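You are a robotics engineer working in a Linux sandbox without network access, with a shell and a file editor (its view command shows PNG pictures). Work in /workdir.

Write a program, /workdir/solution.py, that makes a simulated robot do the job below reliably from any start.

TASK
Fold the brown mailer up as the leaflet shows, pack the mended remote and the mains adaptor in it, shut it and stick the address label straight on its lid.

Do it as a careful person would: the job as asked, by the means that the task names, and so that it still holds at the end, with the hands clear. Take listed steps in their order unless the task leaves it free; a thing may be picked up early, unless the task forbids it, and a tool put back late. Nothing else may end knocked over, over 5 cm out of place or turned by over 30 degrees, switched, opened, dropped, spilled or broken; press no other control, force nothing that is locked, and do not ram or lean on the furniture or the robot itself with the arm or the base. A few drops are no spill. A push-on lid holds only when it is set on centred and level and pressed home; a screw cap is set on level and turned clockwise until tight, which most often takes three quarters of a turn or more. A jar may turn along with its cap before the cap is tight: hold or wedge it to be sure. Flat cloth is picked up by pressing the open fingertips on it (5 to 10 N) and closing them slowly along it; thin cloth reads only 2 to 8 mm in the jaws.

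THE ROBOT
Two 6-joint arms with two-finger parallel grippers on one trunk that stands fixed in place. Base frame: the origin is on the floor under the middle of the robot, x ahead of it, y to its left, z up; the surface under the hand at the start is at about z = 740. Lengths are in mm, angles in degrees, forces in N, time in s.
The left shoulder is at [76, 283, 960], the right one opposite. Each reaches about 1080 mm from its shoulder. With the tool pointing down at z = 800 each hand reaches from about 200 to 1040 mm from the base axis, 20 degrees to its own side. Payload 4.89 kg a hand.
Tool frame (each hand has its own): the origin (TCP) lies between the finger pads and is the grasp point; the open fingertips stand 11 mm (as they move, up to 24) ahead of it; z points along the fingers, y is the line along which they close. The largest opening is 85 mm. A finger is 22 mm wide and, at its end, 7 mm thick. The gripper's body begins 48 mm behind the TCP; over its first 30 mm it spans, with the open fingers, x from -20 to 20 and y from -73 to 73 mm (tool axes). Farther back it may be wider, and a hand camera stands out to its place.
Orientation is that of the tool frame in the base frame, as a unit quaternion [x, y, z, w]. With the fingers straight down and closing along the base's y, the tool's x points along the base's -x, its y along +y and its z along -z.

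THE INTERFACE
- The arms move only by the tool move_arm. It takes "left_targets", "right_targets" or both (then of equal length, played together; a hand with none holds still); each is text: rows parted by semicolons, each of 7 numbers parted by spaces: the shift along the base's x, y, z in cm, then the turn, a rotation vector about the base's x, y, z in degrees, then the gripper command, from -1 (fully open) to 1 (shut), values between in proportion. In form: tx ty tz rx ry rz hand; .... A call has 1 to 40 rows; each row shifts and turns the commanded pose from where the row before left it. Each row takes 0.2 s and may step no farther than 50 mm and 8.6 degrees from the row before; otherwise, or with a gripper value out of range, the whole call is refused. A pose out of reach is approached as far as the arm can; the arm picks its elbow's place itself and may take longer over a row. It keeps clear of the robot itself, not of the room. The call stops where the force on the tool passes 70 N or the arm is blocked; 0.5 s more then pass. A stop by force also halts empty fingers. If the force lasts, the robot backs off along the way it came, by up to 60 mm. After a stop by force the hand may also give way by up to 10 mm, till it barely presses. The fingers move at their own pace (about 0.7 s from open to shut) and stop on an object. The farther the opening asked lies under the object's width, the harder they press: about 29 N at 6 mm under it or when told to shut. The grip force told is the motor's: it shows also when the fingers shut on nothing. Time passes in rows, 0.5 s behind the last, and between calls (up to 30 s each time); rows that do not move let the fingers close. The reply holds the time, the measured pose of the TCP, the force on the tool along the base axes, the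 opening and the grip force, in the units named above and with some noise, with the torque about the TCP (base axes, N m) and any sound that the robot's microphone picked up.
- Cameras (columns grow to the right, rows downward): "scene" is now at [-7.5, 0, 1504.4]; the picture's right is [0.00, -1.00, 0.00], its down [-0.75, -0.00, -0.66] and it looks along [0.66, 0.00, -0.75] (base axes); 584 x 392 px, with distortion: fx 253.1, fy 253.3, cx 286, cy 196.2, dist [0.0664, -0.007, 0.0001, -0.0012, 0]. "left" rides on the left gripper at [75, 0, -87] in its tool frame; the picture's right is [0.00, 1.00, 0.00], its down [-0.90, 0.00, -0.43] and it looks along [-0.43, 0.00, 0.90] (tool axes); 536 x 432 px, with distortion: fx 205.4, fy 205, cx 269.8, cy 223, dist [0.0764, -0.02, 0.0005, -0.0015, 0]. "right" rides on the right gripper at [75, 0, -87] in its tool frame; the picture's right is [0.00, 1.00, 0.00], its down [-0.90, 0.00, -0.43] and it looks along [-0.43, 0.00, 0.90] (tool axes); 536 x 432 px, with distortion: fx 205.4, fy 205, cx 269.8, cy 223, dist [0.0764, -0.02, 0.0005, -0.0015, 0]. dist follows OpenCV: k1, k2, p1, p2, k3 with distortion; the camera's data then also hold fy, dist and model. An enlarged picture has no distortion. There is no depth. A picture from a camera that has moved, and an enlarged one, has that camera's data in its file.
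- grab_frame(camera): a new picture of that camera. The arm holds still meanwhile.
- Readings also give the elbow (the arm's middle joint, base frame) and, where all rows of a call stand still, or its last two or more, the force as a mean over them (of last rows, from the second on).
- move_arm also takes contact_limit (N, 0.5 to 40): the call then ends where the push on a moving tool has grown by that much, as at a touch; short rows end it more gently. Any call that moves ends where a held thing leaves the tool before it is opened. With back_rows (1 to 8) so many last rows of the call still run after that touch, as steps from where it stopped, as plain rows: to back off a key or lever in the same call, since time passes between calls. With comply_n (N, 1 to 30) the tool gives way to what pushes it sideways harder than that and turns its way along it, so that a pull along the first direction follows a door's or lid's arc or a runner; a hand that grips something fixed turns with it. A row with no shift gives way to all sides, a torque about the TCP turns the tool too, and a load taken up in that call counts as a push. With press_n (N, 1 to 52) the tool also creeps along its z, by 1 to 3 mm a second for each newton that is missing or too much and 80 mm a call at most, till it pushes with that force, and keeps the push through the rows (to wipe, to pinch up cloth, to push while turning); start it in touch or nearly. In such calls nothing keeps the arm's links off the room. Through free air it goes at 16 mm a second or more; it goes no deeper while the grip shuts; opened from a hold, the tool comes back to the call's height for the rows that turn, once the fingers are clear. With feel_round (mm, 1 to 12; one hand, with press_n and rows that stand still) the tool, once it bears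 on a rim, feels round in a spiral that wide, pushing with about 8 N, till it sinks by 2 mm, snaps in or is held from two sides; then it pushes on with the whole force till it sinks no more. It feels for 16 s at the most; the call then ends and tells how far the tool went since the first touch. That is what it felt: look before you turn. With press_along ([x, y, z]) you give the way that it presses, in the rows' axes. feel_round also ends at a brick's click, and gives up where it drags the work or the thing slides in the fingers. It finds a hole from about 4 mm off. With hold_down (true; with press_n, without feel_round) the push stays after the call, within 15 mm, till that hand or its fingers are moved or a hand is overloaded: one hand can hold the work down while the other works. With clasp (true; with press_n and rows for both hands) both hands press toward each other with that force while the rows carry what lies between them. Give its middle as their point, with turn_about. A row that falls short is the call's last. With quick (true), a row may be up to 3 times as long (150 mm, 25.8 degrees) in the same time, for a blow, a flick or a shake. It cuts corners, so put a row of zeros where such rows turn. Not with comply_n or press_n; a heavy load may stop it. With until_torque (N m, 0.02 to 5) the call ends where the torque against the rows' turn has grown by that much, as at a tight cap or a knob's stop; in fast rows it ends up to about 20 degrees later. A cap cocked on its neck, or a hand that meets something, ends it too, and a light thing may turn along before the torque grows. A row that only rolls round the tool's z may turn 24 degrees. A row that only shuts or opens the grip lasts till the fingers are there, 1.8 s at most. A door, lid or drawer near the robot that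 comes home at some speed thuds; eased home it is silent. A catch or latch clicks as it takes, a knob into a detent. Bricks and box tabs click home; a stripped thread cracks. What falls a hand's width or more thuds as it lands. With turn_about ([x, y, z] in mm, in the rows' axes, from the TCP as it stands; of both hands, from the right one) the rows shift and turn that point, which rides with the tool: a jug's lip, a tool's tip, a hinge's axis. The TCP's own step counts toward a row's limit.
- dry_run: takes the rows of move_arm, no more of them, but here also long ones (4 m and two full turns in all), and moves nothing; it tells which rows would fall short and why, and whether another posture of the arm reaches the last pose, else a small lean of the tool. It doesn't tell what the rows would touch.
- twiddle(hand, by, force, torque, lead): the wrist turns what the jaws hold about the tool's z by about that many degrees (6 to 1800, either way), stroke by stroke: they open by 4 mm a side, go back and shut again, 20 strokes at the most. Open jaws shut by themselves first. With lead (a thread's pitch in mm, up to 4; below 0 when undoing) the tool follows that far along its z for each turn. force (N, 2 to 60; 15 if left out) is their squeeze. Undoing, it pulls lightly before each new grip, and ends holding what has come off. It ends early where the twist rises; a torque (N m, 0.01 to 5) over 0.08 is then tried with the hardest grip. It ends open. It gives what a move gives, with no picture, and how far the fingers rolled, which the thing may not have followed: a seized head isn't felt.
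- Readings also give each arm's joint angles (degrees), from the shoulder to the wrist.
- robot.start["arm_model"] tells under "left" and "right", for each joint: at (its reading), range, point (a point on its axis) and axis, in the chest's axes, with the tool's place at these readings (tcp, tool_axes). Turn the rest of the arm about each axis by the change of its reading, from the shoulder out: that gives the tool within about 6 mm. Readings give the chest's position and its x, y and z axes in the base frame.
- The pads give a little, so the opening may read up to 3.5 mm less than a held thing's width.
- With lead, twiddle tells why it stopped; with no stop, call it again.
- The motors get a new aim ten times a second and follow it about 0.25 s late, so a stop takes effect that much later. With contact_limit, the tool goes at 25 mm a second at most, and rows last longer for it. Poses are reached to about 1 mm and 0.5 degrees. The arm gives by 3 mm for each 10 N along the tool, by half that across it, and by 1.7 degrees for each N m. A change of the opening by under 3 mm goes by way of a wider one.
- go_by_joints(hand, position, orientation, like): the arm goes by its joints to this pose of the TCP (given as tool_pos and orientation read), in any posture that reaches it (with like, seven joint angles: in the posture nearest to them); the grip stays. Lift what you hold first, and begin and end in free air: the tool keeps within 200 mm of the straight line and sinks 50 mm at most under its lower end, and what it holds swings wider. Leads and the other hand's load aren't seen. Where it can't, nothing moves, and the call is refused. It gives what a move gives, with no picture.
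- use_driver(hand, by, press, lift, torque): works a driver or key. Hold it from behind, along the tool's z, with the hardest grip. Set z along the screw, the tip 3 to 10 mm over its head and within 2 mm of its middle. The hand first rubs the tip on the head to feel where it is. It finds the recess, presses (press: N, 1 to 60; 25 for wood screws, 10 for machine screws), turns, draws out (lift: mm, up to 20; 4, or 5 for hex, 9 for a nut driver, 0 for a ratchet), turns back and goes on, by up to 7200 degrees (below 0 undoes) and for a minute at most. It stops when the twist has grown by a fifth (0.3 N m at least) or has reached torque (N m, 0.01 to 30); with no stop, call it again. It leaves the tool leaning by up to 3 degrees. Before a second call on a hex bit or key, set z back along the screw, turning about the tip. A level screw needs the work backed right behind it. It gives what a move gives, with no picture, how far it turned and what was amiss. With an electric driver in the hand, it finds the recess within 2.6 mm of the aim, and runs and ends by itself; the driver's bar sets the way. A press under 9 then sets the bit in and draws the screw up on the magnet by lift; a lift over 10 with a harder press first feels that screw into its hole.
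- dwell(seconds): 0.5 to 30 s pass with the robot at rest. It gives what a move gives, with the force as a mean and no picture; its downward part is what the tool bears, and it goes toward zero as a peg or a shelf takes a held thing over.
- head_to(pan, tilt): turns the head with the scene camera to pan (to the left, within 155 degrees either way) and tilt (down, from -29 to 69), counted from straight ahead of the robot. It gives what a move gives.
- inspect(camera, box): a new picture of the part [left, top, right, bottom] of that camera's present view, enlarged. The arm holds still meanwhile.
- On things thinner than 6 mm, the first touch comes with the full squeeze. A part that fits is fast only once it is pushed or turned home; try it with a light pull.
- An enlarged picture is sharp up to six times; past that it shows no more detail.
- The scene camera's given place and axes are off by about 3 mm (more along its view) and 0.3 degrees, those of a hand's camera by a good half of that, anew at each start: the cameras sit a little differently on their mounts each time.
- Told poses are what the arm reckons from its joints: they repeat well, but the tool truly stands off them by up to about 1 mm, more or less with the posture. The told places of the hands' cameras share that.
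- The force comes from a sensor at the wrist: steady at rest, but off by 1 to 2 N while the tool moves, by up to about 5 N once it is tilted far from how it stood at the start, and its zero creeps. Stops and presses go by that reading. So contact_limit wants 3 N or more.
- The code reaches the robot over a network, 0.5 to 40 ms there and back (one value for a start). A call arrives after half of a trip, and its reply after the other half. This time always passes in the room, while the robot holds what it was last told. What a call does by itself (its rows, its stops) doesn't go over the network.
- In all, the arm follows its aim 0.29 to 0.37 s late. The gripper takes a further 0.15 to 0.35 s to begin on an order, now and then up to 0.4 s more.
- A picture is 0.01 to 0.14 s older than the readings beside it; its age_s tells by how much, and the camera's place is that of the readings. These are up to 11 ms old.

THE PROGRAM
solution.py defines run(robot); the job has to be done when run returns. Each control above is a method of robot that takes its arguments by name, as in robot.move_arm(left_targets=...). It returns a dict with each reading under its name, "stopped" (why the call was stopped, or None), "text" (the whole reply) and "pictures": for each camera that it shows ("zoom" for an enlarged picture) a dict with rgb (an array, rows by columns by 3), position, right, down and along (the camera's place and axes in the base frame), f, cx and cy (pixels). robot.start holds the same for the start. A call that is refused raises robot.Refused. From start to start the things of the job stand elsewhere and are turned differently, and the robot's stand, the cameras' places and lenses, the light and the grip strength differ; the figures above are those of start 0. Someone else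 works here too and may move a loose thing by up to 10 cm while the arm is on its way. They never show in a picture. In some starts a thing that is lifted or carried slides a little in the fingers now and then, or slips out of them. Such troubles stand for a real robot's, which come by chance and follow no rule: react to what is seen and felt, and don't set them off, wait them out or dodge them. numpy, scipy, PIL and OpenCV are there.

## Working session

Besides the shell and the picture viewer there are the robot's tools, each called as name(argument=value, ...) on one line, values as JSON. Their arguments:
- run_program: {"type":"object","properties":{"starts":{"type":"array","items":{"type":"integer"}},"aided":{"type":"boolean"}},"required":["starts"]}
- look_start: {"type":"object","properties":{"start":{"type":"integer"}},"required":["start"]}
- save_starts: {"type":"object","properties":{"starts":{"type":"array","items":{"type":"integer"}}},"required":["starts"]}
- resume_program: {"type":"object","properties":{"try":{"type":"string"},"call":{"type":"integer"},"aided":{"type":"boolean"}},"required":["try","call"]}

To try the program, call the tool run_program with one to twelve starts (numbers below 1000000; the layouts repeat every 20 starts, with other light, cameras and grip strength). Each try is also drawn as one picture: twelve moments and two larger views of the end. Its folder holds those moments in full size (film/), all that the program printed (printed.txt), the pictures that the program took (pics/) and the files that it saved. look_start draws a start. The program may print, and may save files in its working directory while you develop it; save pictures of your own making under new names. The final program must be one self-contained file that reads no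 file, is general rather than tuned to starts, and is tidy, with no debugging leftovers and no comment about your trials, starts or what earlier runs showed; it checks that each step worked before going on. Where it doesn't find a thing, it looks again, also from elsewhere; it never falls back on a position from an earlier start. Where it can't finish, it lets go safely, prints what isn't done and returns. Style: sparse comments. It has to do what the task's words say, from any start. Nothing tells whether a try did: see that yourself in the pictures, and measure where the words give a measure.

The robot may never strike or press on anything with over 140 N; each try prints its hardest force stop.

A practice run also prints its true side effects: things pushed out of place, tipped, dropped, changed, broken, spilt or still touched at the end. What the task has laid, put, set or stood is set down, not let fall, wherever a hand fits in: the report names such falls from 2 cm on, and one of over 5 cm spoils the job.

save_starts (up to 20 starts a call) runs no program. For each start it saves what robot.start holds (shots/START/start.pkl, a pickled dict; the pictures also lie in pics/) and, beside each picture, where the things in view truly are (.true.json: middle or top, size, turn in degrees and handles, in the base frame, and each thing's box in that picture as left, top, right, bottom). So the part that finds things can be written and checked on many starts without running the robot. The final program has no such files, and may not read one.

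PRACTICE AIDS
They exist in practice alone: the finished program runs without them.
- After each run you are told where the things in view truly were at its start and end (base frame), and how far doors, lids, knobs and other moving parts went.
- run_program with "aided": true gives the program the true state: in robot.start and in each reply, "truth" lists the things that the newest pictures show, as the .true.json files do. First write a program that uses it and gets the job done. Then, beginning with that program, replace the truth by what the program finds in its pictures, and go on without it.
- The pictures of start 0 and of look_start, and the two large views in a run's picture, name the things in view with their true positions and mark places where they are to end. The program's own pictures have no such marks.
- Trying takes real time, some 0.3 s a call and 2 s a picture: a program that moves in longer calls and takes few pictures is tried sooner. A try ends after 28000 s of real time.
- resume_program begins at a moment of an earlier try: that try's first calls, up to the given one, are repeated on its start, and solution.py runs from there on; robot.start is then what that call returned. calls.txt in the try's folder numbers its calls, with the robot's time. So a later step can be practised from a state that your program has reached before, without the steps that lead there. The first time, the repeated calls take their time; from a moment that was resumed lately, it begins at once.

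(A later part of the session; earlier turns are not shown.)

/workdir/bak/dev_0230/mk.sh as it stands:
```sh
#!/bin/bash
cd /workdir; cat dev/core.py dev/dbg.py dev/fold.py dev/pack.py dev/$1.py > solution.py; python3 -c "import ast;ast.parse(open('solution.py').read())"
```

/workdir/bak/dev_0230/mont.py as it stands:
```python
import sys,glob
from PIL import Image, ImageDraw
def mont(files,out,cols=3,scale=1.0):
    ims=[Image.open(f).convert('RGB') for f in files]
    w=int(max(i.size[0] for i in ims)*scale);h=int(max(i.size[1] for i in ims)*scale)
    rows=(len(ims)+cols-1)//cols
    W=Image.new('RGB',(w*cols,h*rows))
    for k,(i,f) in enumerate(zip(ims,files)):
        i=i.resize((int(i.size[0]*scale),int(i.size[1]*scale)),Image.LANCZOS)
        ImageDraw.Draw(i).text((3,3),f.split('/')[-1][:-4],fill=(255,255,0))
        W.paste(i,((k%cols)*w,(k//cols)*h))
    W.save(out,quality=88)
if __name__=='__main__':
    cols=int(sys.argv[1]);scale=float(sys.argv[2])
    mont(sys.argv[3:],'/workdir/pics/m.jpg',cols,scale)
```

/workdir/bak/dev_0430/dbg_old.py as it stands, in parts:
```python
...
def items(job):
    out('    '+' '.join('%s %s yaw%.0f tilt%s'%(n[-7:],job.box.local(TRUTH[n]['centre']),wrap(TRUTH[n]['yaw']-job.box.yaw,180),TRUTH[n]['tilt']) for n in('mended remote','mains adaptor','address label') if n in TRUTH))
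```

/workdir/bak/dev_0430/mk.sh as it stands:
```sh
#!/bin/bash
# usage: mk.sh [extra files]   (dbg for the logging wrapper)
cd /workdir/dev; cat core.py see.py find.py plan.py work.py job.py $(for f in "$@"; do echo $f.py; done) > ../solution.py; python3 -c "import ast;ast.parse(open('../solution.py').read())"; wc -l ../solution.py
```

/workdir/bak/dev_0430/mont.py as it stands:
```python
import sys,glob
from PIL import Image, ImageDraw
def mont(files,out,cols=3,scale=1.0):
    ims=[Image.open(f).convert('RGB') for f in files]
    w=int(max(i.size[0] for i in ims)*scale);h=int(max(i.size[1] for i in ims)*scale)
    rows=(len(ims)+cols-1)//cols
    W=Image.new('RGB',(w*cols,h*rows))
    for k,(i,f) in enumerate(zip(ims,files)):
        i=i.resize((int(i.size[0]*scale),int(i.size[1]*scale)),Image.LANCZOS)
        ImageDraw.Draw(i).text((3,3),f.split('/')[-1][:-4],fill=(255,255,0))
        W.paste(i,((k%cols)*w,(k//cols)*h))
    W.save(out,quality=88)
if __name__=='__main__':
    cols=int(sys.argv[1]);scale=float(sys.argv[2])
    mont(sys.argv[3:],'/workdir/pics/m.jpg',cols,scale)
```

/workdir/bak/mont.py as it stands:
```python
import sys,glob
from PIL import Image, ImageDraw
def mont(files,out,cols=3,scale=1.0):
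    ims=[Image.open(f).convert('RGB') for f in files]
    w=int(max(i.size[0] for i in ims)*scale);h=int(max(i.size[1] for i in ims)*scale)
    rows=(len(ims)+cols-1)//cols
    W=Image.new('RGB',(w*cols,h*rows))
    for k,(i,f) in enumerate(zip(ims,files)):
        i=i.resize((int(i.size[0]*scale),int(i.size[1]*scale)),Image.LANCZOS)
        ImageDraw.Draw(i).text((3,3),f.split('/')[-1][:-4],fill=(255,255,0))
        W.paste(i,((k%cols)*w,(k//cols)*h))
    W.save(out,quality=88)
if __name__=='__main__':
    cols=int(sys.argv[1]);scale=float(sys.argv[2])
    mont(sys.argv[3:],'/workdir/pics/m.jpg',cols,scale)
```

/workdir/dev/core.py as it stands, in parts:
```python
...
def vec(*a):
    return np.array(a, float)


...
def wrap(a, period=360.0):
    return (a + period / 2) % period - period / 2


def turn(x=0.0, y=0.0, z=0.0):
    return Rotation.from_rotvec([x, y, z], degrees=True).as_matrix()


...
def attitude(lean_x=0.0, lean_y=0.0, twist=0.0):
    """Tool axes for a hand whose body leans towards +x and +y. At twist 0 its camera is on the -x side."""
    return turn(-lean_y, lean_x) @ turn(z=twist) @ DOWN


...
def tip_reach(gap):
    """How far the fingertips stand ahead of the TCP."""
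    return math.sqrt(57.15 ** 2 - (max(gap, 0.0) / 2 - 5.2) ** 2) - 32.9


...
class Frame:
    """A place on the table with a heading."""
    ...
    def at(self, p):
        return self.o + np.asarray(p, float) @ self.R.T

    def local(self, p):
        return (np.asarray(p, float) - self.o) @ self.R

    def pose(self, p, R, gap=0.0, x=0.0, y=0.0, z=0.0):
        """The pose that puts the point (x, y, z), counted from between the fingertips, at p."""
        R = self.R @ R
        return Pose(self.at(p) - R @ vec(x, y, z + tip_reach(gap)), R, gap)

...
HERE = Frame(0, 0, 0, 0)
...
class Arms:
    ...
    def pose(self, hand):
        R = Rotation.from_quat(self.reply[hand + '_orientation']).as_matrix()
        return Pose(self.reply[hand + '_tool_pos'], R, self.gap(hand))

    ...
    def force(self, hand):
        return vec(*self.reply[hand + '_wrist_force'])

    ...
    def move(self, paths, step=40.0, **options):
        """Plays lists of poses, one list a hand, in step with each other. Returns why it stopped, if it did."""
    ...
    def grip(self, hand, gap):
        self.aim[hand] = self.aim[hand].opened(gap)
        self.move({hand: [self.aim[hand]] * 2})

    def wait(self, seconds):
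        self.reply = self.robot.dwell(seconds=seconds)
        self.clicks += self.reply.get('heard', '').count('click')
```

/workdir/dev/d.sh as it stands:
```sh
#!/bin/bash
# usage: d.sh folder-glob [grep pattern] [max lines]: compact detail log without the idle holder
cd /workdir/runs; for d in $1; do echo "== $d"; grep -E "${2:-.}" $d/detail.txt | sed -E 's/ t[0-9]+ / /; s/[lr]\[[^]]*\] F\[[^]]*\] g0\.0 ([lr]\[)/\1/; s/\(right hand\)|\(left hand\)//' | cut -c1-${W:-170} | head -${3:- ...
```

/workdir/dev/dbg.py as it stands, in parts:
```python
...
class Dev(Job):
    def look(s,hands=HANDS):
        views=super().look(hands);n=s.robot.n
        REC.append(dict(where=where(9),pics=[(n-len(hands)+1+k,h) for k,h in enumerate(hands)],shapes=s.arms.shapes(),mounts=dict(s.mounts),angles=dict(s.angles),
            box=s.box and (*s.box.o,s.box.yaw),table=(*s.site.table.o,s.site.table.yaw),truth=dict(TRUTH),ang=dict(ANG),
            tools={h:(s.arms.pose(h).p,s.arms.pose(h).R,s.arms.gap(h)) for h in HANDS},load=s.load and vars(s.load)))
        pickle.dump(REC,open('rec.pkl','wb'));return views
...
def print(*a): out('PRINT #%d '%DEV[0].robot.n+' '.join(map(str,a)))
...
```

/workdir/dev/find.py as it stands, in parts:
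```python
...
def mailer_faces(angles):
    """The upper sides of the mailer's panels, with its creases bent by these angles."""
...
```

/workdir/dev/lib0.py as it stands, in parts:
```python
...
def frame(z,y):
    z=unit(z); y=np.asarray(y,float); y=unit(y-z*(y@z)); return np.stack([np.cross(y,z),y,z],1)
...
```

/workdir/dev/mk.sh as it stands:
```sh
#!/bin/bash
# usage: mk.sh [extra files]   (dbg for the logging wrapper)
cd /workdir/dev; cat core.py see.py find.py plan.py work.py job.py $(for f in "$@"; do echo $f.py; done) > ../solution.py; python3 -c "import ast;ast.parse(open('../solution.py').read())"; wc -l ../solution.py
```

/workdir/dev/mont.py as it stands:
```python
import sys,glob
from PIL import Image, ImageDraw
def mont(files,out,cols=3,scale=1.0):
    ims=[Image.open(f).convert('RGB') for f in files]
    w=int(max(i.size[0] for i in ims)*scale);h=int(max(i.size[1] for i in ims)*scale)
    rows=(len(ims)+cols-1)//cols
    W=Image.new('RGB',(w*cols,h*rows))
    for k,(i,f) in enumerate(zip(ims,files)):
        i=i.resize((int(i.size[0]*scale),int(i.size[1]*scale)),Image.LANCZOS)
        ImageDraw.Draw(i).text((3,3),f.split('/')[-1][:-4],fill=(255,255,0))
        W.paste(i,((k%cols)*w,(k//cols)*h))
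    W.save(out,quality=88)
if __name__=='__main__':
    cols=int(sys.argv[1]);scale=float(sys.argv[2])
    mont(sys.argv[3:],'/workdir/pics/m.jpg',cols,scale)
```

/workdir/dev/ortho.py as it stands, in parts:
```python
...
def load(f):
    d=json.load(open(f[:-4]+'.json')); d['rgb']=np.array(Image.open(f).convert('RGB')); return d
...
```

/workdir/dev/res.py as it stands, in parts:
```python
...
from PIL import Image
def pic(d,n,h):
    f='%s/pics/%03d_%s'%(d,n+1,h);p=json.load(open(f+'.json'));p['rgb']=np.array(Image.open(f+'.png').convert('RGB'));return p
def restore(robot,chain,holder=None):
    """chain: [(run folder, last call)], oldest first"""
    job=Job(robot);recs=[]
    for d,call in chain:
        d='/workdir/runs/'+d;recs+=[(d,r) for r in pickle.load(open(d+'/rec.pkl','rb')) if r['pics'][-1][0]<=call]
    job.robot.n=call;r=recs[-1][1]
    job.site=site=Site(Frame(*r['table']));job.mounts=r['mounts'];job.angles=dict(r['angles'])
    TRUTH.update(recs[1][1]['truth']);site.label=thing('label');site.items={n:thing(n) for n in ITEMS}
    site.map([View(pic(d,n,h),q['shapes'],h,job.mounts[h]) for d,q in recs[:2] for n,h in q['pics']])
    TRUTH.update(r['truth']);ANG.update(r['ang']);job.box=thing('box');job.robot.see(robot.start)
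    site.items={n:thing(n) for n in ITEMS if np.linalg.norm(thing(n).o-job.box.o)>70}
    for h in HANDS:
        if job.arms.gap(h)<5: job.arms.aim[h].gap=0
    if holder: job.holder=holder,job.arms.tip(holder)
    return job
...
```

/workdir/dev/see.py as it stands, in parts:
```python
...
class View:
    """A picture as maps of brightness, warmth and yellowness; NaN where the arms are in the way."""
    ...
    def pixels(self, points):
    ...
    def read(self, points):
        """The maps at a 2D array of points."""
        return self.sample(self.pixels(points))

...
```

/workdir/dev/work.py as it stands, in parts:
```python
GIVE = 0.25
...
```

```bash
cd /workdir; cat > dev/x.py <<'E'

def test(robot):
    job=self=restore(robot,[('056_start7',266)],'left');arms=job.arms;box=job.box;side=1;hand='right'
    def astride(u, w, gap, out, ahead=0.0):
        return box.pose((u * side, ahead * 0.57, w), attitude(out * side, -ahead, 90), gap, y=-side * gap / 2)
    zero=arms.force(hand)
    gather = ((140, 58, 52, 45), (113, 52, 52, 42), (103.5, 56, 50, 20), (103, 56, 46, 0), (103, 46, 42, 0),(103, 36, 38, 0, 21),(103, 27, 34, 0, 42),(103, 27, 27, 0, 42))
    arms.move({hand: [astride(*p) for p in gather]}, 8)
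    for p in ((103, 29, 21, 0, 42),(103, 31, 17, 0, 42),(103, 33, 13.5, 0, 42),(103, 34, 10, 0, 42),(102.5, 35, 7, 0, 42),(102.5, 35, 3, 0, 42)):
        arms.move({hand: [astride(*p)]*2}, 4)
    w=30
    for newtons in (15,20,25,30,35,40,45,45,45,45):
        arms.move({hand: [astride(99,w,3,0,42)]*4}, 4)
        w-=min(5,(newtons-(arms.force(hand)-zero)[2])*GIVE)
    arms.wait(3)
    arms.grip(hand,17)
    arms.move({hand: [astride(103, 30, 17, 0, 42), astride(107, 45, 22, 0, 42), astride(107, 85, 22, 0, 30)]}, 12)
    arms.wait(3);job.look()
E
sed -i 's/(102.5, 35, 7, 0, 42),(102.5, 35, 3, 0, 42)/(101, 35, 7, 0, 42),(99, 35, 3, 0, 42)/' dev/x.py; cd dev; ./mk.sh dbg res x
```

```text
1557 ../solution.py
```

resume_program(try="056_start7", call=266, aided=true)

```text
start 7: the program ran to its end; ended at 589 s after 24 calls; force stops 0; side effects: px mailer is still touched; picture: runs/058_start7/film.png
truly, at the start (base frame, mm): brown mailer middle [525.0, 72.0, 741.0], turned -73.0 degrees; mended remote middle [320.0, 217.0, 748.0], turned -74.0 degrees; brown mailer inside top [529.0, 73.0, 743.0], turned -73.0 degrees; mains adaptor middle [587.0, 349.0, 751.0], turned -79.0 degrees; address label middle [752.0, -268.0, 815.0], turned -44.0 degrees; brown mailer right inner wall middle [584.0, -124.0, 741.0], turned to 0.0 degrees (shut 90.0, open 0.0); brown mailer right wall top middle [574.0, -91.0, 741.0], turned to 0.0 degrees (shut 90.0, open 0.0); brown mailer right outer wall middle [563.0, -56.0, 741.0], turned to -0.0 degrees (shut 90.0, open 0.0); brown mailer right front ear middle [474.0, -73.0, 741.0], turned to -0.0 degrees (shut 90.0, open 0.0); brown mailer right back ear middle [647.0, -21.0, 741.0], turned to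 0.0 degrees (shut 90.0, open 0.0); brown mailer left lid wing middle [667.0, 233.0, 741.0], turned to 0.0 degrees (shut 90.0, open 0.0); brown mailer left back ear middle [576.0, 216.0, 741.0], turned to 0.0 degrees (shut 90.0, open 0.0); brown mailer front wall middle [438.0, 45.0, 741.0], turned to 0.0 degrees (shut 90.0, open 0.0); brown mailer back wall middle [613.0, 98.0, 741.0], turned to -0.0 degrees (shut 90.0, open 0.0); brown mailer right lid wing middle [732.0, 15.0, 741.0], turned to 0.0 degrees (shut 90.0, open 0.0); label feeder middle [778.0, -241.0, 777.0], turned -44.0 degrees
truly, at the end (base frame, mm): brown mailer middle [512.0, 87.0, 741.0], turned -76.0 degrees; mended remote middle [572.0, 463.0, 748.0], turned 119.0 degrees; brown mailer inside top [516.0, 88.0, 743.0], turned -76.0 degrees; mains adaptor middle [658.0, 378.0, 751.0], turned -75.0 degrees; address label middle [752.0, -268.0, 815.0], turned -44.0 degrees; brown mailer right wall top middle [535.0, -7.0, 807.0], turned to 88.6 degrees (shut 90.0, open 0.0); brown mailer right inner wall middle [534.0, -4.0, 775.0], turned to 90.8 degrees (shut 90.0, open 0.0); brown mailer right outer wall middle [536.0, -11.0, 774.0], turned to 89.5 degrees (shut 90.0, open 0.0); brown mailer front wall middle [451.0, 72.0, 774.0], turned to 84.4 degrees (shut 90.0, open 0.0); brown mailer back wall middle [572.0, 102.0, 774.0], turned to 84.4 degrees (shut 90.0, open 0.0); brown mailer right back ear middle [570.0, 1.0, 775.0], turned to 89.5 degrees (shut 90.0, open 0.0); brown mailer right front ear middle [500.0, -16.0, 775.0], turned to 89.5 degrees (shut 90.0, open 0.0); brown mailer left outer wall middle [480.0, 217.0, 742.0], turned to 0.0 degrees (shut 90.0, open 0.0); brown mailer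 left front ear middle [418.0, 192.0, 772.0], turned to -7.5 degrees (shut 90.0, open 0.0); brown mailer right lid wing middle [642.0, 28.0, 848.0], turned to 89.7 degrees (shut 90.0, open 0.0); brown mailer left back ear middle [557.0, 222.0, 771.0], turned to -32.4 degrees (shut 90.0, open 0.0)
truly, parts that move: brown mailer right inner wall turns from 90 (shut) to 0 (open) degrees: 0 at the start, 0 to 110 on the way, 90.8 at the end; brown mailer right wall top turns from 90 (shut) to 0 (open) degrees: 0 at the start, 0 to 90.1 on the way, 88.6 at the end; brown mailer right outer wall turns from 90 (shut) to 0 (open) degrees: -0 at the start, -0 to 90 on the way, 89.5 at the end; brown mailer right front ear turns from 90 (shut) to 0 (open) degrees: -0 at the start, -0 to 89.6 on the way, 89.5 at the end; brown mailer right back ear turns from 90 (shut) to 0 (open) degrees: 0 at the start, 0 to 89.6 on the way, 89.5 at the end; brown mailer left lid wing turns from 90 (shut) to 0 (open) degrees: 0 at the start, 0 to 0 on the way, 0 at the end; brown mailer left back ear turns from 90 (shut) to 0 (open) degrees: 0 at the start, -32.4 to 0 on the way, -32.4 at the end; brown mailer front wall turns from 90 (shut) to 0 (open) degrees: 0 at the start, 0 to 84.4 on the way, 84.4 at the end
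```

```bash
cd /workdir; dev/d.sh 058_start7
```

```text
== 058_start7
#267 test r[88.2 22.9 29.7] F[-4 0 8] g28.1 box[-1. 0.2]+0.0 LLidw=94 LbE=-32 LfE=-8 Lid=-66 RLidw=90 RWt=86 RbE=90 RfE=90 RiW=71 RoW=90 T=52 bW=84 fW=84 
#268 test r[91.3 23.2 29.7] F[-4 0 2] g21.6 box[-1. 0.2]+0.0 RWt=89 RiW=76 
#269 test r[92.6 23.6 30.9] F[-6 2 3] g19.2 box[-1. 0.2]+0.0 RWt=82 RiW=86 
#270 test r[94.6 23.9 32.7] F[-7 0 3] g15.7 box[-1. 0.2]+0.0 RWt=75 RiW=97 
#271 test r[96.8 23.7 33.3] F[-6 2 2] g11.1 box[0.2 1.]+0.0 RWt=70 RiW=108 
#272 test r[97.4 23.8 33.6] F[0 1 0] g9.2 box[0.2 1.]+0.0 RiW=110 
#273 test r[97.4 23.8 33.6] F[0 0 -1] g9.2 box[0.2 1.]+0.0 
#274 test r[97.5 23.9 33.6] F[-1 0 6] g9.2 box[0.2 1.]+0.0 
#275 test r[97.5 24.1 33.6] F[-1 0 12] g9.2 box[0.2 1.]+0.0 
#276 test r[97.5 24.1 33.5] F[0 -2 16] g9.2 box[0.2 1.]+0.0 
#277 test r[97.5 24.3 32.9] F[0 -2 19] g9.7 box[0.2 1.]+0.0 RWt=74 RiW=106 
#278 test r[97.4 24.2 31.8] F[0 -2 22] g9.7 box[0.2 1.]+0.0 RWt=81 RiW=100 click, click
#279 test r[97.4 24.8 27.8] F[0 1 23] g9.7 box[0.2 1.]+0.0 
#280 test r[97.4 25.1 24.5] F[0 1 23] g9.7 box[0.2 1.]+0.0 
#281 test r[97.4 24.9 22.9] F[1 0 33] g9.7 box[0.2 1.]+0.0 RWt=83 RiW=98 
#282 test r[97.2 24.5 22.2] F[1 0 41] g9.7 box[0.2 1.]+0.0 RWt=87 RiW=94 
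#283 test r[97.4 24.2 21.1] F[0 0 40] g9.7 box[0.2 1.]+0.0 RWt=89 RiW=92 
#284 test l[-31.1 0.3 6.8] F[-3 0 25] g0.0 box[-0.7 1.2]+0.0 
#285 test/grip r[97.6 22.8 20.6] F[-2 1 3] g16.7 box[-0.7 1.2]+0.0 
#286 test r[95.6 16.5 85.5] F[-2 0 2] g21.6 box[0.2 1.]+0.0 
#287 test l[-31. 0.4 6.8] F[-3 0 26] g0.0 box[0.2 1.]+0.0 
#288 test l[-31. 0.4 6.8] F[-3 0 26] g0.0 box[0.2 1.]+0.0 
```

```bash
cd /workdir
ls runs/056_start1 runs/056_start1/film; for s in 1 6 2 12; do echo "=== $s"; cut -c1-190 runs/056_start$s/log.txt | head -70 | grep -vE "^==|^drag"; done
```

```text
runs/056_start1:
calls.txt
detail.txt
film
film.png
log.txt
pics
printed.txt
rec.pkl
solution.py

runs/056_start1/film:
00_0s.png
01_60s.png
02_100s.png
03_145s.png
04_202s.png
05_301s.png
06_372s.png
07_519s.png
08_715s.png
09_891s.png
10_1046s.png
11_1211s.png
=== 1
survey/survey #9 t10 [-0.2 -1.4]-1.0>[1.1 -0.8]-0.5 0.98/1014
survey r[1.5 2.9]-0.7 a[2.2 -1.2]-0.5 l[2.3 -1.3]-0.1 mounts [0.8 0.6 2.3 -0.1 0.1 -0.2] [1.1 0.2 2.6 0. 0.2 -0.4]
parked #27 remote [-0.2 0.3]+0.0
parked #45 adaptor [0.5 0.4]+0.0
crease_wing/fix #157 t279 [-1.3 -1.]-0.6>[-2.6 -1.7]-1.0 0.93/90
 !#265 raise_front/fold_over left hand out of reach, approached as far as the a: row 4 (row 4: the arm would meet the robot's body; short by 7.0 mm and 2.0 degrees)
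 r[1.7 23.9 11.]-90/0 a[363.6 240.2 11.]+25/0 l[229.1 336.8 75.]+24/0
 !HEARD #457 pack/travel/rise thud
PRINT #463 Trying again to pack the adaptor: the adaptor slipped out.
 r[1.7 24.9 11.]-90/0 a[-2.3 -18.9 14.]+90/0 l[229.1 336.8 75.]+24/0
 r[2.3 25.9 11.]-89/0 a[-1.7 -18.9 14.]+91/0 l[235.6 329.7 75.]+23/0
stick_label/fix #555 t1140 [0. -0.2]-1.1>[1.3 0.3]-0.7 0.78/248
 JUMP #560 stick_label/let_go/see brown mailer [521.0, 169.0, 741.0]->[506.0, 164.0, 741.0] yaw -85.0->-92.0
 JUMP #560 stick_label/let_go/see mended remote [546.0, 170.0, 751.0]->[532.0, 162.0, 751.0] yaw -174.0->179.0
 JUMP #560 stick_label/let_go/see mains adaptor [501.0, 170.0, 754.0]->[487.0, 167.0, 754.0] yaw 6.0->-1.0
 r[1.1 26.1 11.]-89/0 a[-2.3 -19.1 14.]+91/0 l[19. -0.3 67.]+1/2
press_label/overview #596 t1211 [5.9 -14.2]-7.7>[-0.4 -2.7]-1.5 0.84/541
 r[1.1 26.1 11.]-89/0 a[-2.3 -19.1 14.]+91/0 l[19. -0.3 66.]+1/2
=== 6
survey/survey #9 t10 [-4.9 -1.2]+0.5>[-0.5 -1.8]+0.0 0.98/1012
survey r[-0.3 2.3]+0.2 a[-1.4 2.1]+0.6 l[-1.6 0.4]+0.3 mounts [0.8 1.3 -0.4 0. -0.2 0.3] [0.8 1.8 -1.8 -0. 0. 0.1]
parked #27 remote [0.3 1.]+0.5
parked #45 adaptor [-0.1 2.1]-0.5
crease_flap/fix #150 t282 [-0.5 -1.3]+0.3>[-1.7 -3.]-0.5 0.85/120
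crease_flap/fix #160 t295 [-1.2 -3.7]-0.5>[3.3 -4.]+0.4 1.00/51 SUBST?
raise_front/fix #225 t433 [0.1 -1.4]+1.1>[1.3 -4.]+0.4 0.95/107
 JUMP #374 pick/settle/see mended remote [653.0, 362.0, 748.0]->[679.0, 293.0, 748.0] yaw 60.0->59.0
 pick remote [-48.2 -59.8]+0.6 0.21/84
PRINT #381 Trying again to pack the remote: the remote is not where it was.
 r[-0.7 26.4 11.]-90/0 a[-262.6 144.1 11.]+141/0 l[316.3 274.2 75.]+16/0
 r[-0.7 26.4 11.]-90/0 a[-0.7 -17.1 14.]+90/0 l[316.3 274.2 75.]+16/0
shut_lid/overview #482 t1001 [-0.4 1.5]+0.9>[-0.7 -3.8]-0.0 0.74/521 SUBST?
shut_lid/overview #482 t1001 [157. 76.5]-16.6>[153.2 79.6]-16.8 0.38/443
 r[0.1 27.3 11.]-89/0 a[-0.1 -17.5 14.]+90/0 l[319.8 265.9 75.]+15/0
 r[-0.4 27.3 11.]-89/0 a[-1.1 -18. 14.]+90/0 l[18.5 5.2 68.]+2/0
 r[-0.4 27.3 11.]-89/0 a[-1.1 -18. 14.]+90/0 l[18.5 5.2 66.]+2/2
=== 2
survey/survey #9 t10 [3. 1.8]+0.5>[-0.5 0.3]-0.2 0.98/960
survey r[0.7 1.4]+0.9 a[-2.1 1.]-0.6 l[-0.3 1.4]+0.4 mounts [1.3 1.5 -2.8 -0.1 -0.2 0.3] [-0.4 1.9 1.9 -0.1 -0.1 0.2]
parked #26 remote [0.2 1.]+0.0
parked #43 adaptor [0.5 -2.1]+0.0
crease_flap/fix #163 t296 [0.1 -1.3]+0.3>[1.7 -3.3]+0.6 1.00/51
 !#184 raise_back/travel right hand out of reach, approached as far as the : row 7 (row 7: the arm would meet the other arm; short by 31.0 mm and 3.0 degrees)
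 !#189 raise_back/settle right hand out of reach, approached as far as the : row 1 (row 1: the arm would meet the other arm; short by 15.0 mm and 1.0 degrees)
 r[-0.1 22.8 11.]-90/0 a[-308.1 118.8 11.]-99/0 l[355.3 187. 75.]+35/0
 JUMP #443 let_go/grip/see mains adaptor [512.0, -87.0, 772.0]->[507.0, -88.0, 754.0] yaw 23.0->24.0
 r[-0.1 22.8 11.]-90/0 a[1.4 -22.3 14.]+91/0 l[355.3 187. 75.]+35/0
shut_lid/overview #496 t1020 [-0. 5.5]+2.2>[-0.8 1.1]-0.1 0.62/508 SUBST?
shut_lid/overview #496 t1020 [-387.7 81.8]-20.3>[-390.6 77.2]-20.9 0.11/294
shut_lid/overview #500 t1023 [-0. 5.5]+2.2>[-0.4 1.9]-0.3 0.65/504 SUBST?
shut_lid/overview #500 t1023 [208.8 82.5]-17.8>[209.3 74.4]-18.8 0.23/393
shut_lid/overview #504 t1026 [-0. 5.5]+2.2>[-0.2 0.3]-0.2 0.71/483 SUBST?
shut_lid/overview #504 t1026 [-366.5 -308.7]-20.3>[-372.6 -288.8]-21.5 0.56/432
PRINT #504 Stopped: the mailer was not found again. Not done: shut the lid, stick the label on, press the label down.
=== 12
survey/survey #9 t10 [-1.1 -1.7]-0.5>[0.3 -1.1]-0.0 0.97/973
survey r[-1.1 2.4]+0.1 a[0. 0.8]-0.6 l[-0.3 -0.7]+0.2 mounts [2.4 0.8 0.9 -0.1 0.1 0.1] [0.5 1. 0.1 0.1 0. 0.1]
PRINT #27 Trying again to crease the right wing: the remote slipped out.
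parked #48 remote [0.7 -1.1]+0.0
parked #66 adaptor [-0. 1.6]+0.0
crease_wing/fix #89 t179 [-0.3 -1.]+0.2>[2.3 -1.7]+0.7 0.97/194
crease_flap/fix #159 t310 [-0.1 -3.]-0.3>[2.6 -3.6]+0.3 1.00/51
 !#179 drag/drag/travel left hand out of reach, approached as far as the a: row 6 (row 6: the arm would meet the other arm; short by 29.0 mm and 1.0 degrees)
 !#297 raise_front/fold_over left hand out of reach, approached as far as the a: row 5 (row 5: the arm would meet the other arm; short by 4.0 mm and 1.0 degrees)
 !STOP #386 fold_side/lock_side stopped in row 4 (right hand): the force on the tool passed its limit at 70 N (the readings are from after the
PRINT #386 Trying again to lock the right side: a hand ran into something.
 JUMP #388 withdraw/rise/see brown mailer [510.0, -270.0, 742.0]->[504.0, -281.0, 875.0] yaw -108.0->-106.0
 JUMP #390 overview/travel/see brown mailer [504.0, -281.0, 876.0]->[507.0, -321.0, 1028.0] yaw -106.0->-83.0
overview #393 t759 [49.7 14.1]+24.7>[52.4 10.8]+23.2 0.17/150
overview #393 t759 [150.5 -16.1]-0.3>[151.1 -7.5]+0.3 0.29/94
 JUMP #394 overview/travel/see brown mailer [507.0, -321.0, 1028.0]->[440.0, -384.0, 1028.0] yaw -83.0->-84.0
overview #397 t762 [128.8 -30.]+23.7>[125.3 -32.1]+22.8 0.19/113
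t.n,s.robot.t,err(guess,'box'),err(fit.frame,'box'),fit.share(),len(fit.found));t=thing('box')
 File "solution.py", line 766, in fit_mailer
 return Fit(views, guess, mailer_faces(self.angles), sure, CARD, **options)
 File "solution.py", line 453, in __init__
 rows = [row for view in views for row in self.measure(view, faces, chosen, feature, reach, learn)]
 ~~~~~~~~~~~~^^^^^^^^^^^^^^^^^^^^^^^^^^^^^^^^^^^^^^^^^^^^
 File "solution.py", line 470, in measure
 points, normals, names = rim(view, self.frame, faces, chosen)
 ~~~^^^^^^^^^^^^^^^^^^^^^^^^^^^^^^^^^
 File "solution.py", line 414, in rim
 cv2.fillPoly(painted, [np.round(view.pixels(frame.at(outline)) * 32).astype(np.int32)], k, shift=4)
 ^^^^^^^^
AttributeError: 'NoneType' object has no attribute 'at'
```

```bash
cd /workdir; python3 dev/mont.py 2 1.3 runs/056_start2/pics/496_left.png runs/056_start2/pics/497_right.png runs/056_start6/pics/482_left.png runs/056_start6/pics/483_right.png
```

```text
Traceback (most recent call last):
  File "/workdir/dev/mont.py", line 15, in <module>
    mont(sys.argv[3:],'/workdir/pics/m.jpg',cols,scale)
    ~~~~^^^^^^^^^^^^^^^^^^^^^^^^^^^^^^^^^^^^^^^^^^^^^^^
  File "/workdir/dev/mont.py", line 4, in mont
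    ims=[Image.open(f).convert('RGB') for f in files]
         ~~~~~~~~~~^^^
FileNotFoundError: [Errno 2] No such file or directory: 'runs/056_start2/pics/496_left.png'
```

View /workdir/pics/m.jpg

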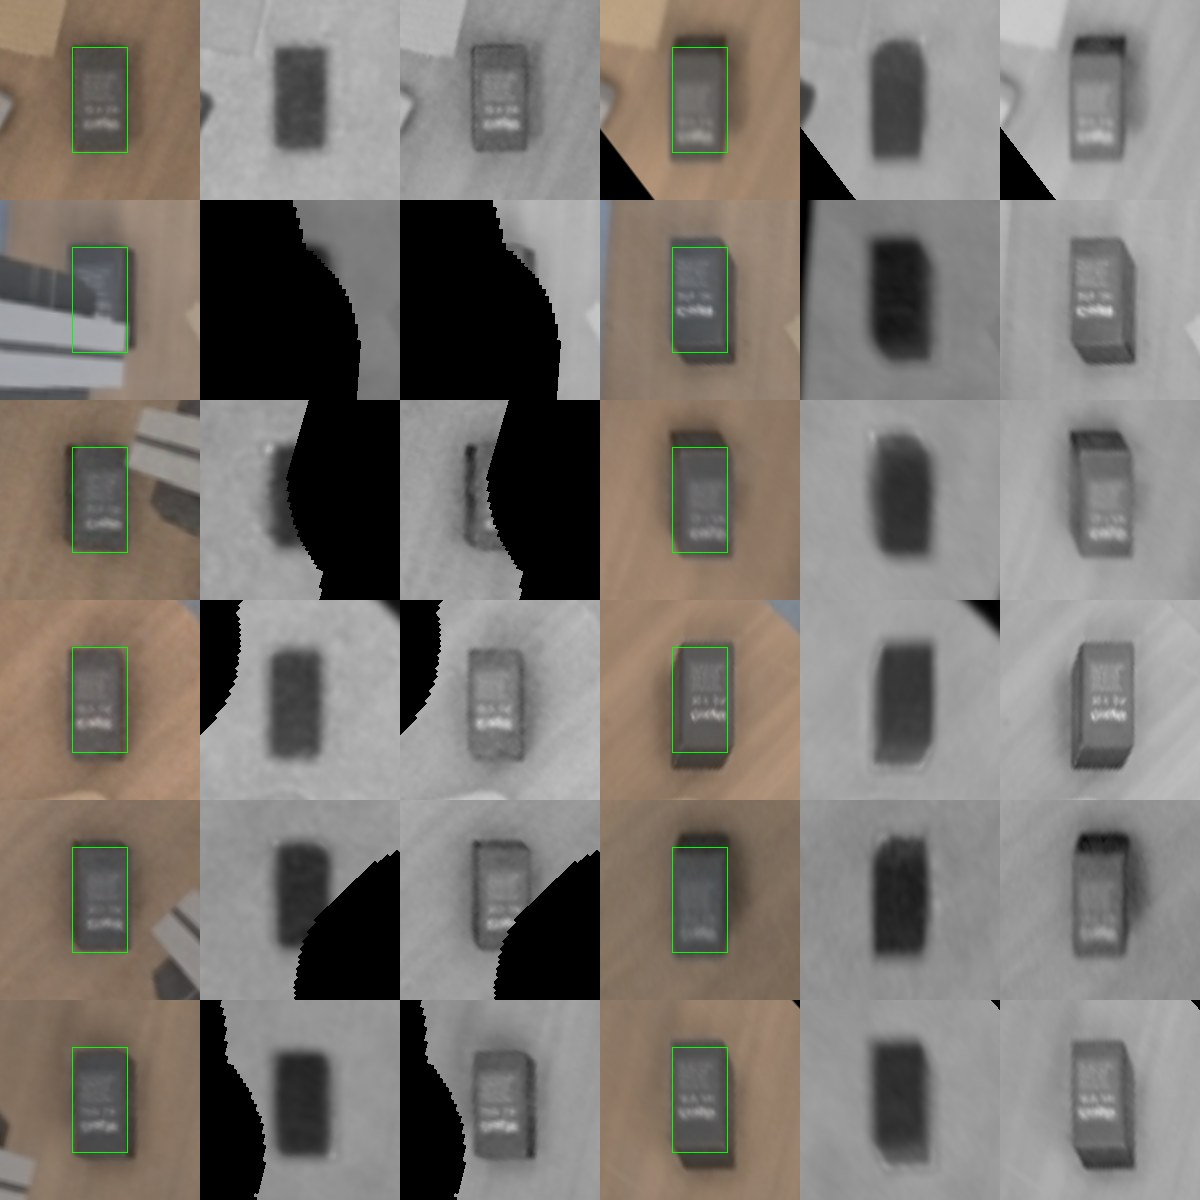

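```bash
cd /workdir; ls runs/056_start2/pics | tail -14 | tr '\n' ' '; ls runs/056_start2/pics | wc -l; python3 - <<'E'
import pickle
R=pickle.load(open('/workdir/runs/056_start2/rec.pkl','rb'));print(len(R),[r['pics'] for r in R[:3]],[r['pics'] for r in R[-4:]])
E
ls runs/056_start2/pics | head -20 | tr '\n' ' '; tail -5 runs/056_start2/calls.txt
```

```text
511_right.json 511_right.png 545_left.json 545_left.png 546_right.json 546_right.png 550_left.json 550_left.png 551_right.json 551_right.png 554_left.json 554_left.png 555_right.json 555_right.png 156
46 [[(4, 'left'), (5, 'right')], [(8, 'left'), (9, 'right')], [(12, 'right')]] [[(462, 'right')], [(495, 'left'), (496, 'right')], [(499, 'left'), (500, 'right')], [(503, 'left'), (504, 'right')]]
000_left.json 000_left.png 000_right.json 000_right.png 000_scene.json 000_scene.png 005_left.json 005_left.png 006_right.json 006_right.png 009_left.json 009_left.png 010_right.json 010_right.png 014_right.json 014_right.png 019_right.json 019_right.png 036_left.json 036_left.png 500 1023.1 s grab_frame
501 1025.5 s move_arm
502 1026.5 s dwell
503 1026.6 s grab_frame
504 1026.7 s grab_frame
```

```bash
cd /workdir; ls runs/058_start7/pics | tr '\n' ' '; python3 - <<'E'
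import re
s=open('/workdir/dev/res.py').read()
s=s.replace("""def pic(d,n,h):
    f='%s/pics/%03d_%s'%(d,n+1,h);p=json.load(open(f+'.json'));p['rgb']=np.array(Image.open(f+'.png').convert('RGB'));return p
""","""def pic(f):
    p=json.load(open(f[:-4]+'.json'));p['rgb']=np.array(Image.open(f).convert('RGB'));return p
def records(d):
    d='/workdir/runs/'+d;R=pickle.load(open(d+'/rec.pkl','rb'));F=sorted(glob.glob(d+'/pics/*.png'),key=lambda f:int(f.split('/')[-1].split('_')[0]))
    for r in R[::-1]:
        r['files']=[F.pop() for _ in r['pics']][::-1];assert all(h in f for (_,h),f in zip(r['pics'],r['files']))
    return R
def views_of(r,mounts=None):
    return [View(pic(f),r['shapes'],h,(mounts or r['mounts'])[h]) for f,(_,h) in zip(r['files'],r['pics'])]
""")
s=s.replace("""        d='/workdir/runs/'+d;recs+=[(d,r) for r in pickle.load(open(d+'/rec.pkl','rb')) if r['pics'][-1][0]<=call]""","""        recs+=[(d,r) for r in records(d) if r['pics'][-1][0]<=call]""")
s=s.replace("""[View(pic(d,n,h),q['shapes'],h,job.mounts[h]) for d,q in recs[:2] for n,h in q['pics']]""","""[v for d,q in recs[:2] for v in views_of(q,job.mounts)]""")
open('/workdir/dev/res.py','w').write(s)
E
cat > dev/off.py <<'E'
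# offline access to recorded looks
import sys,pickle,time
sys.path.insert(0,'/workdir/dev')
exec(''.join(open('/workdir/dev/%s.py'%n).read() for n in('core','see','find','plan','work','job','res')))
from mont import mont
np.set_printoptions(precision=1,suppress=True,linewidth=200)
FULL={'remote':'mended remote','adaptor':'mains adaptor','label':'address label','box':'brown mailer'}
def true(r,n='box'):
    t=r['truth'].get(FULL[n]);return t and Frame(*t['centre'][:2],740.,t['yaw'])
def err(f,t,per=360): return '%s%+.1f'%(f.local(t.o)[:2],wrap(t.yaw-f.yaw,per)) if t and f else '-'
KEY={'front':'fW','back':'bW','lid':'Lid','flap':'T'}
for s_,n_ in((-1,'L'),(1,'R')): KEY.update({('wing',s_):n_+'Lidw',('wall',s_):n_+'oW',('top',s_):n_+'Wt',('inner',s_):n_+'iW',('ear',s_,-1):n_+'fE',('ear',s_,1):n_+'bE'})
def true_angles(r): return {k:r['ang'].get(v,0) for k,v in KEY.items()}
def draw(f,view,frame=None,faces=(),scale=2,crop=None):
    im=cv2.resize(np.array(Image.open(f).convert('RGB')),None,fx=scale,fy=scale,interpolation=cv2.INTER_CUBIC)
    for face in faces:
        o=np.vstack([np.linspace(a,b,5) for a,b in zip(face,np.roll(face,-1,0))])
        cv2.polylines(im,[np.round(((view.pixels(frame.at(o))+.5)*scale-.5)*16).astype(np.int32)],True,(0,255,0),1,cv2.LINE_AA,4)
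    if crop:
        c=(view.pixels(frame.at((0,20,40)))*scale).astype(int);im=np.pad(im,((crop,crop),(crop,crop),(0,0)))[max(0,c[1]):max(0,c[1])+2*crop,max(0,c[0]):max(0,c[0])+2*crop]
    return im
def sheet(ims,cols):
    h=max(i.shape[0] for i in ims);w=max(i.shape[1] for i in ims);S=np.zeros((h*-(-len(ims)//cols),w*cols,3),np.uint8)
    for k,i in enumerate(ims): S[k//cols*h:k//cols*h+i.shape[0],k%cols*w:k%cols*w+i.shape[1]]=i
    Image.fromarray(S).save('/workdir/pics/m.jpg',quality=88)
E
cat dev/mont.py | tail -4; cd dev; cat > t1.py <<'E'
from off import *
ims=[]
for d,n in(('056_start2',496),('056_start6',482),('056_start6',545)):
    r=next(r for r in records(d) if r['pics'][-1][0]==n)
    for f,v in zip(r['files'],views_of(r)):
        ims+=[draw(f,v,true(r),[],2,190),draw(f,v,true(r),mailer_faces(true_angles(r)),2,190)]
sheet(ims,4)
E
python3 t1.py
```

```text
332_left.json 332_left.png 333_right.json 333_right.png     W.save(out,quality=88)
if __name__=='__main__':
    cols=int(sys.argv[1]);scale=float(sys.argv[2])
    mont(sys.argv[3:],'/workdir/pics/m.jpg',cols,scale)
```

View /workdir/pics/m.jpg

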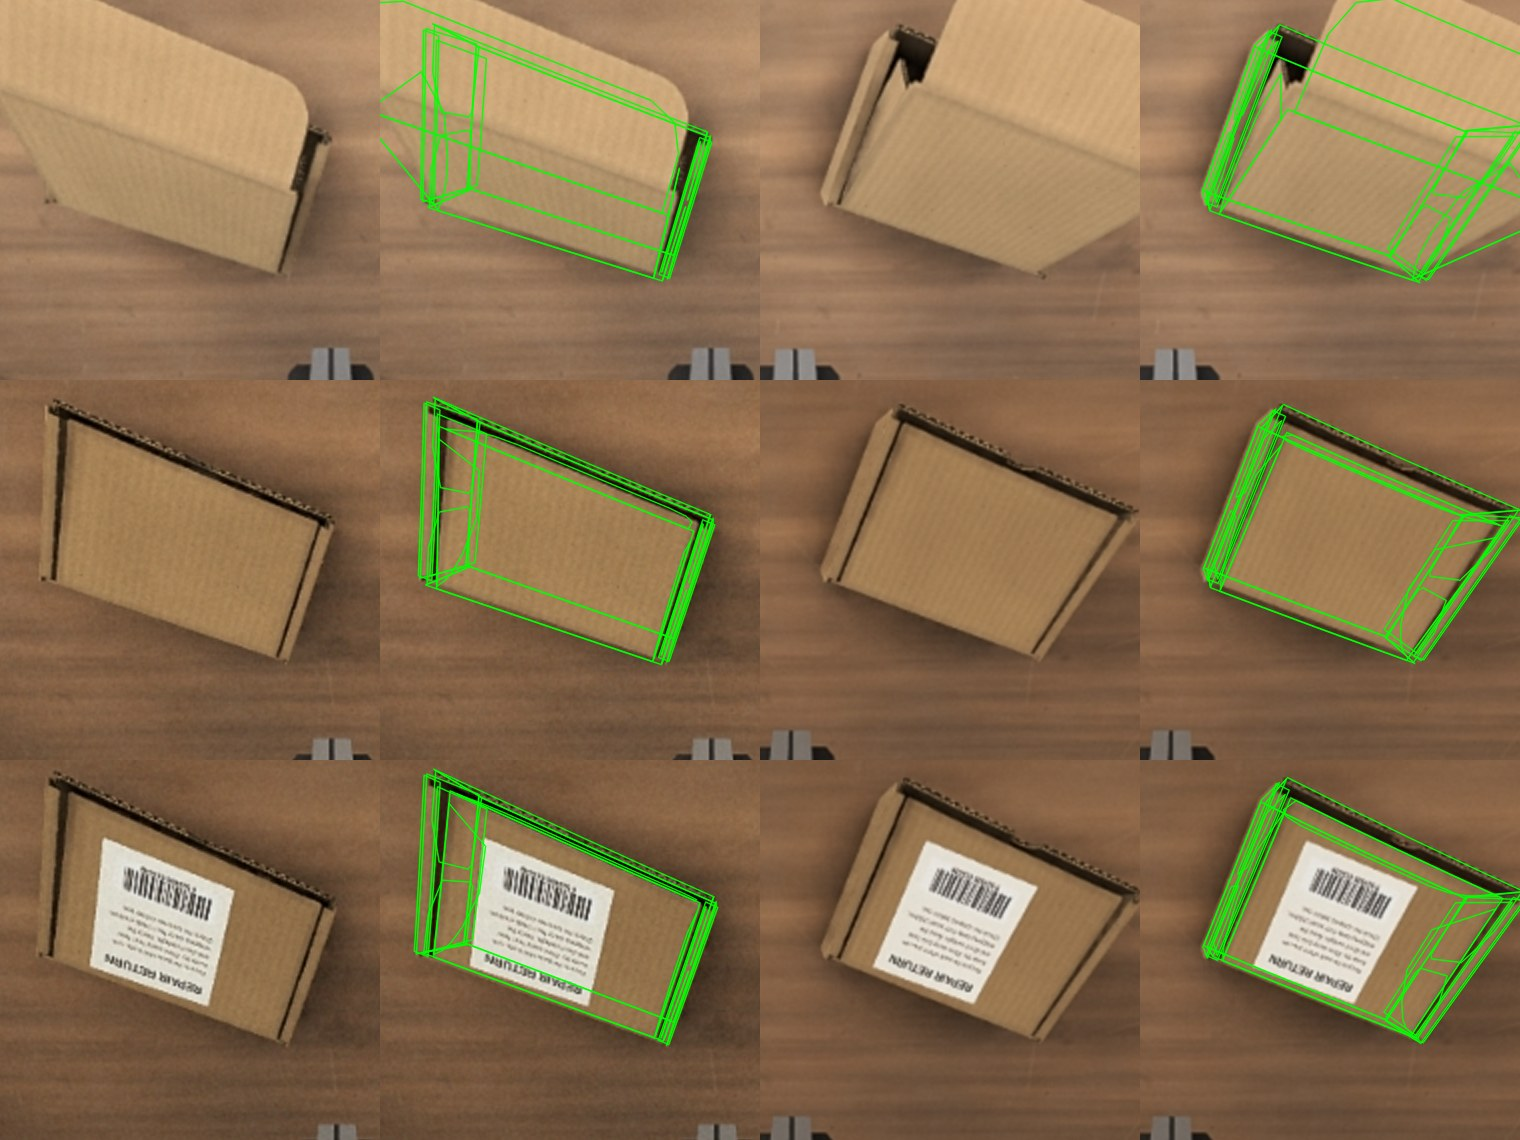

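```bash
cd /workdir/dev; cat > t2.py <<'E'
from off import *
gap=50
def on_flap(lid,flap,radius,lean):
    p=vec(10,62,66.5)+turn(x=lid)@(vec(0,114.5,0)+turn(x=flap)@vec(0,radius,-1.5))
    return HERE.pose(p,attitude(0,lean,180),gap,y=gap/2)
for w in ((62,53,30,20),(85,56,31,15),(115,68,32,0),(135,82,35,-10),(143,100,37,-15),(147,114,37,-14),(154,112,33,-12),(161,110,27,-10)):
    P=on_flap(*w);tip=P.p+P.R[:,2]*tip_reach(gap);F=tip+P.R[:,1]*gap/2;B=tip-P.R[:,1]*gap/2
    b=turn(x=-w[0])@(B-(10,62,66.5));e=vec(10,62,66.5)+turn(x=w[0])@(vec(0,114.5,0)+turn(x=w[1])@vec(0,58,0))
    print(w,'F',F[1:],'R %.0f'%np.linalg.norm(F[1:]-(62,66.5)),'rear r %.0f clear %.1f'%(b[1],-b[2]-1.5),'edge',e[1:])
E
python3 t2.py
```

```text
(62, 53, 30, 20) F [104.4 195.4] R 136 rear r 141 clear 25.0 edge [ 91.2 220.2]
(85, 56, 31, 15) F [ 48.8 201.2] R 135 rear r 124 clear 22.9 edge [ 26.9 217.1]
(115, 68, 32, 0) F [-18.4 170.1] R 131 rear r 107 clear 14.7 edge [-44.3 167.2]
(135, 82, 35, -10) F [-47.8 127.6] R 126 rear r 92 clear 5.0 edge [-65.3 112.6]
(143, 100, 37, -15) F [-47.6 103.1] R 116 rear r 79 clear 1.2 edge [-55.8  83.7]
(147, 114, 37, -14) F [-41.3  92.6] R 107 rear r 67 clear 0.7 edge [-43.1  71.6]
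(154, 112, 33, -12) F [-44.7  83.9] R 108 rear r 64 clear -1.9 edge [-45.   58.8]
(161, 110, 27, -10) F [-47.3  76.8] R 110 rear r 63 clear -3.1 edge [-45.2  45.8]
```

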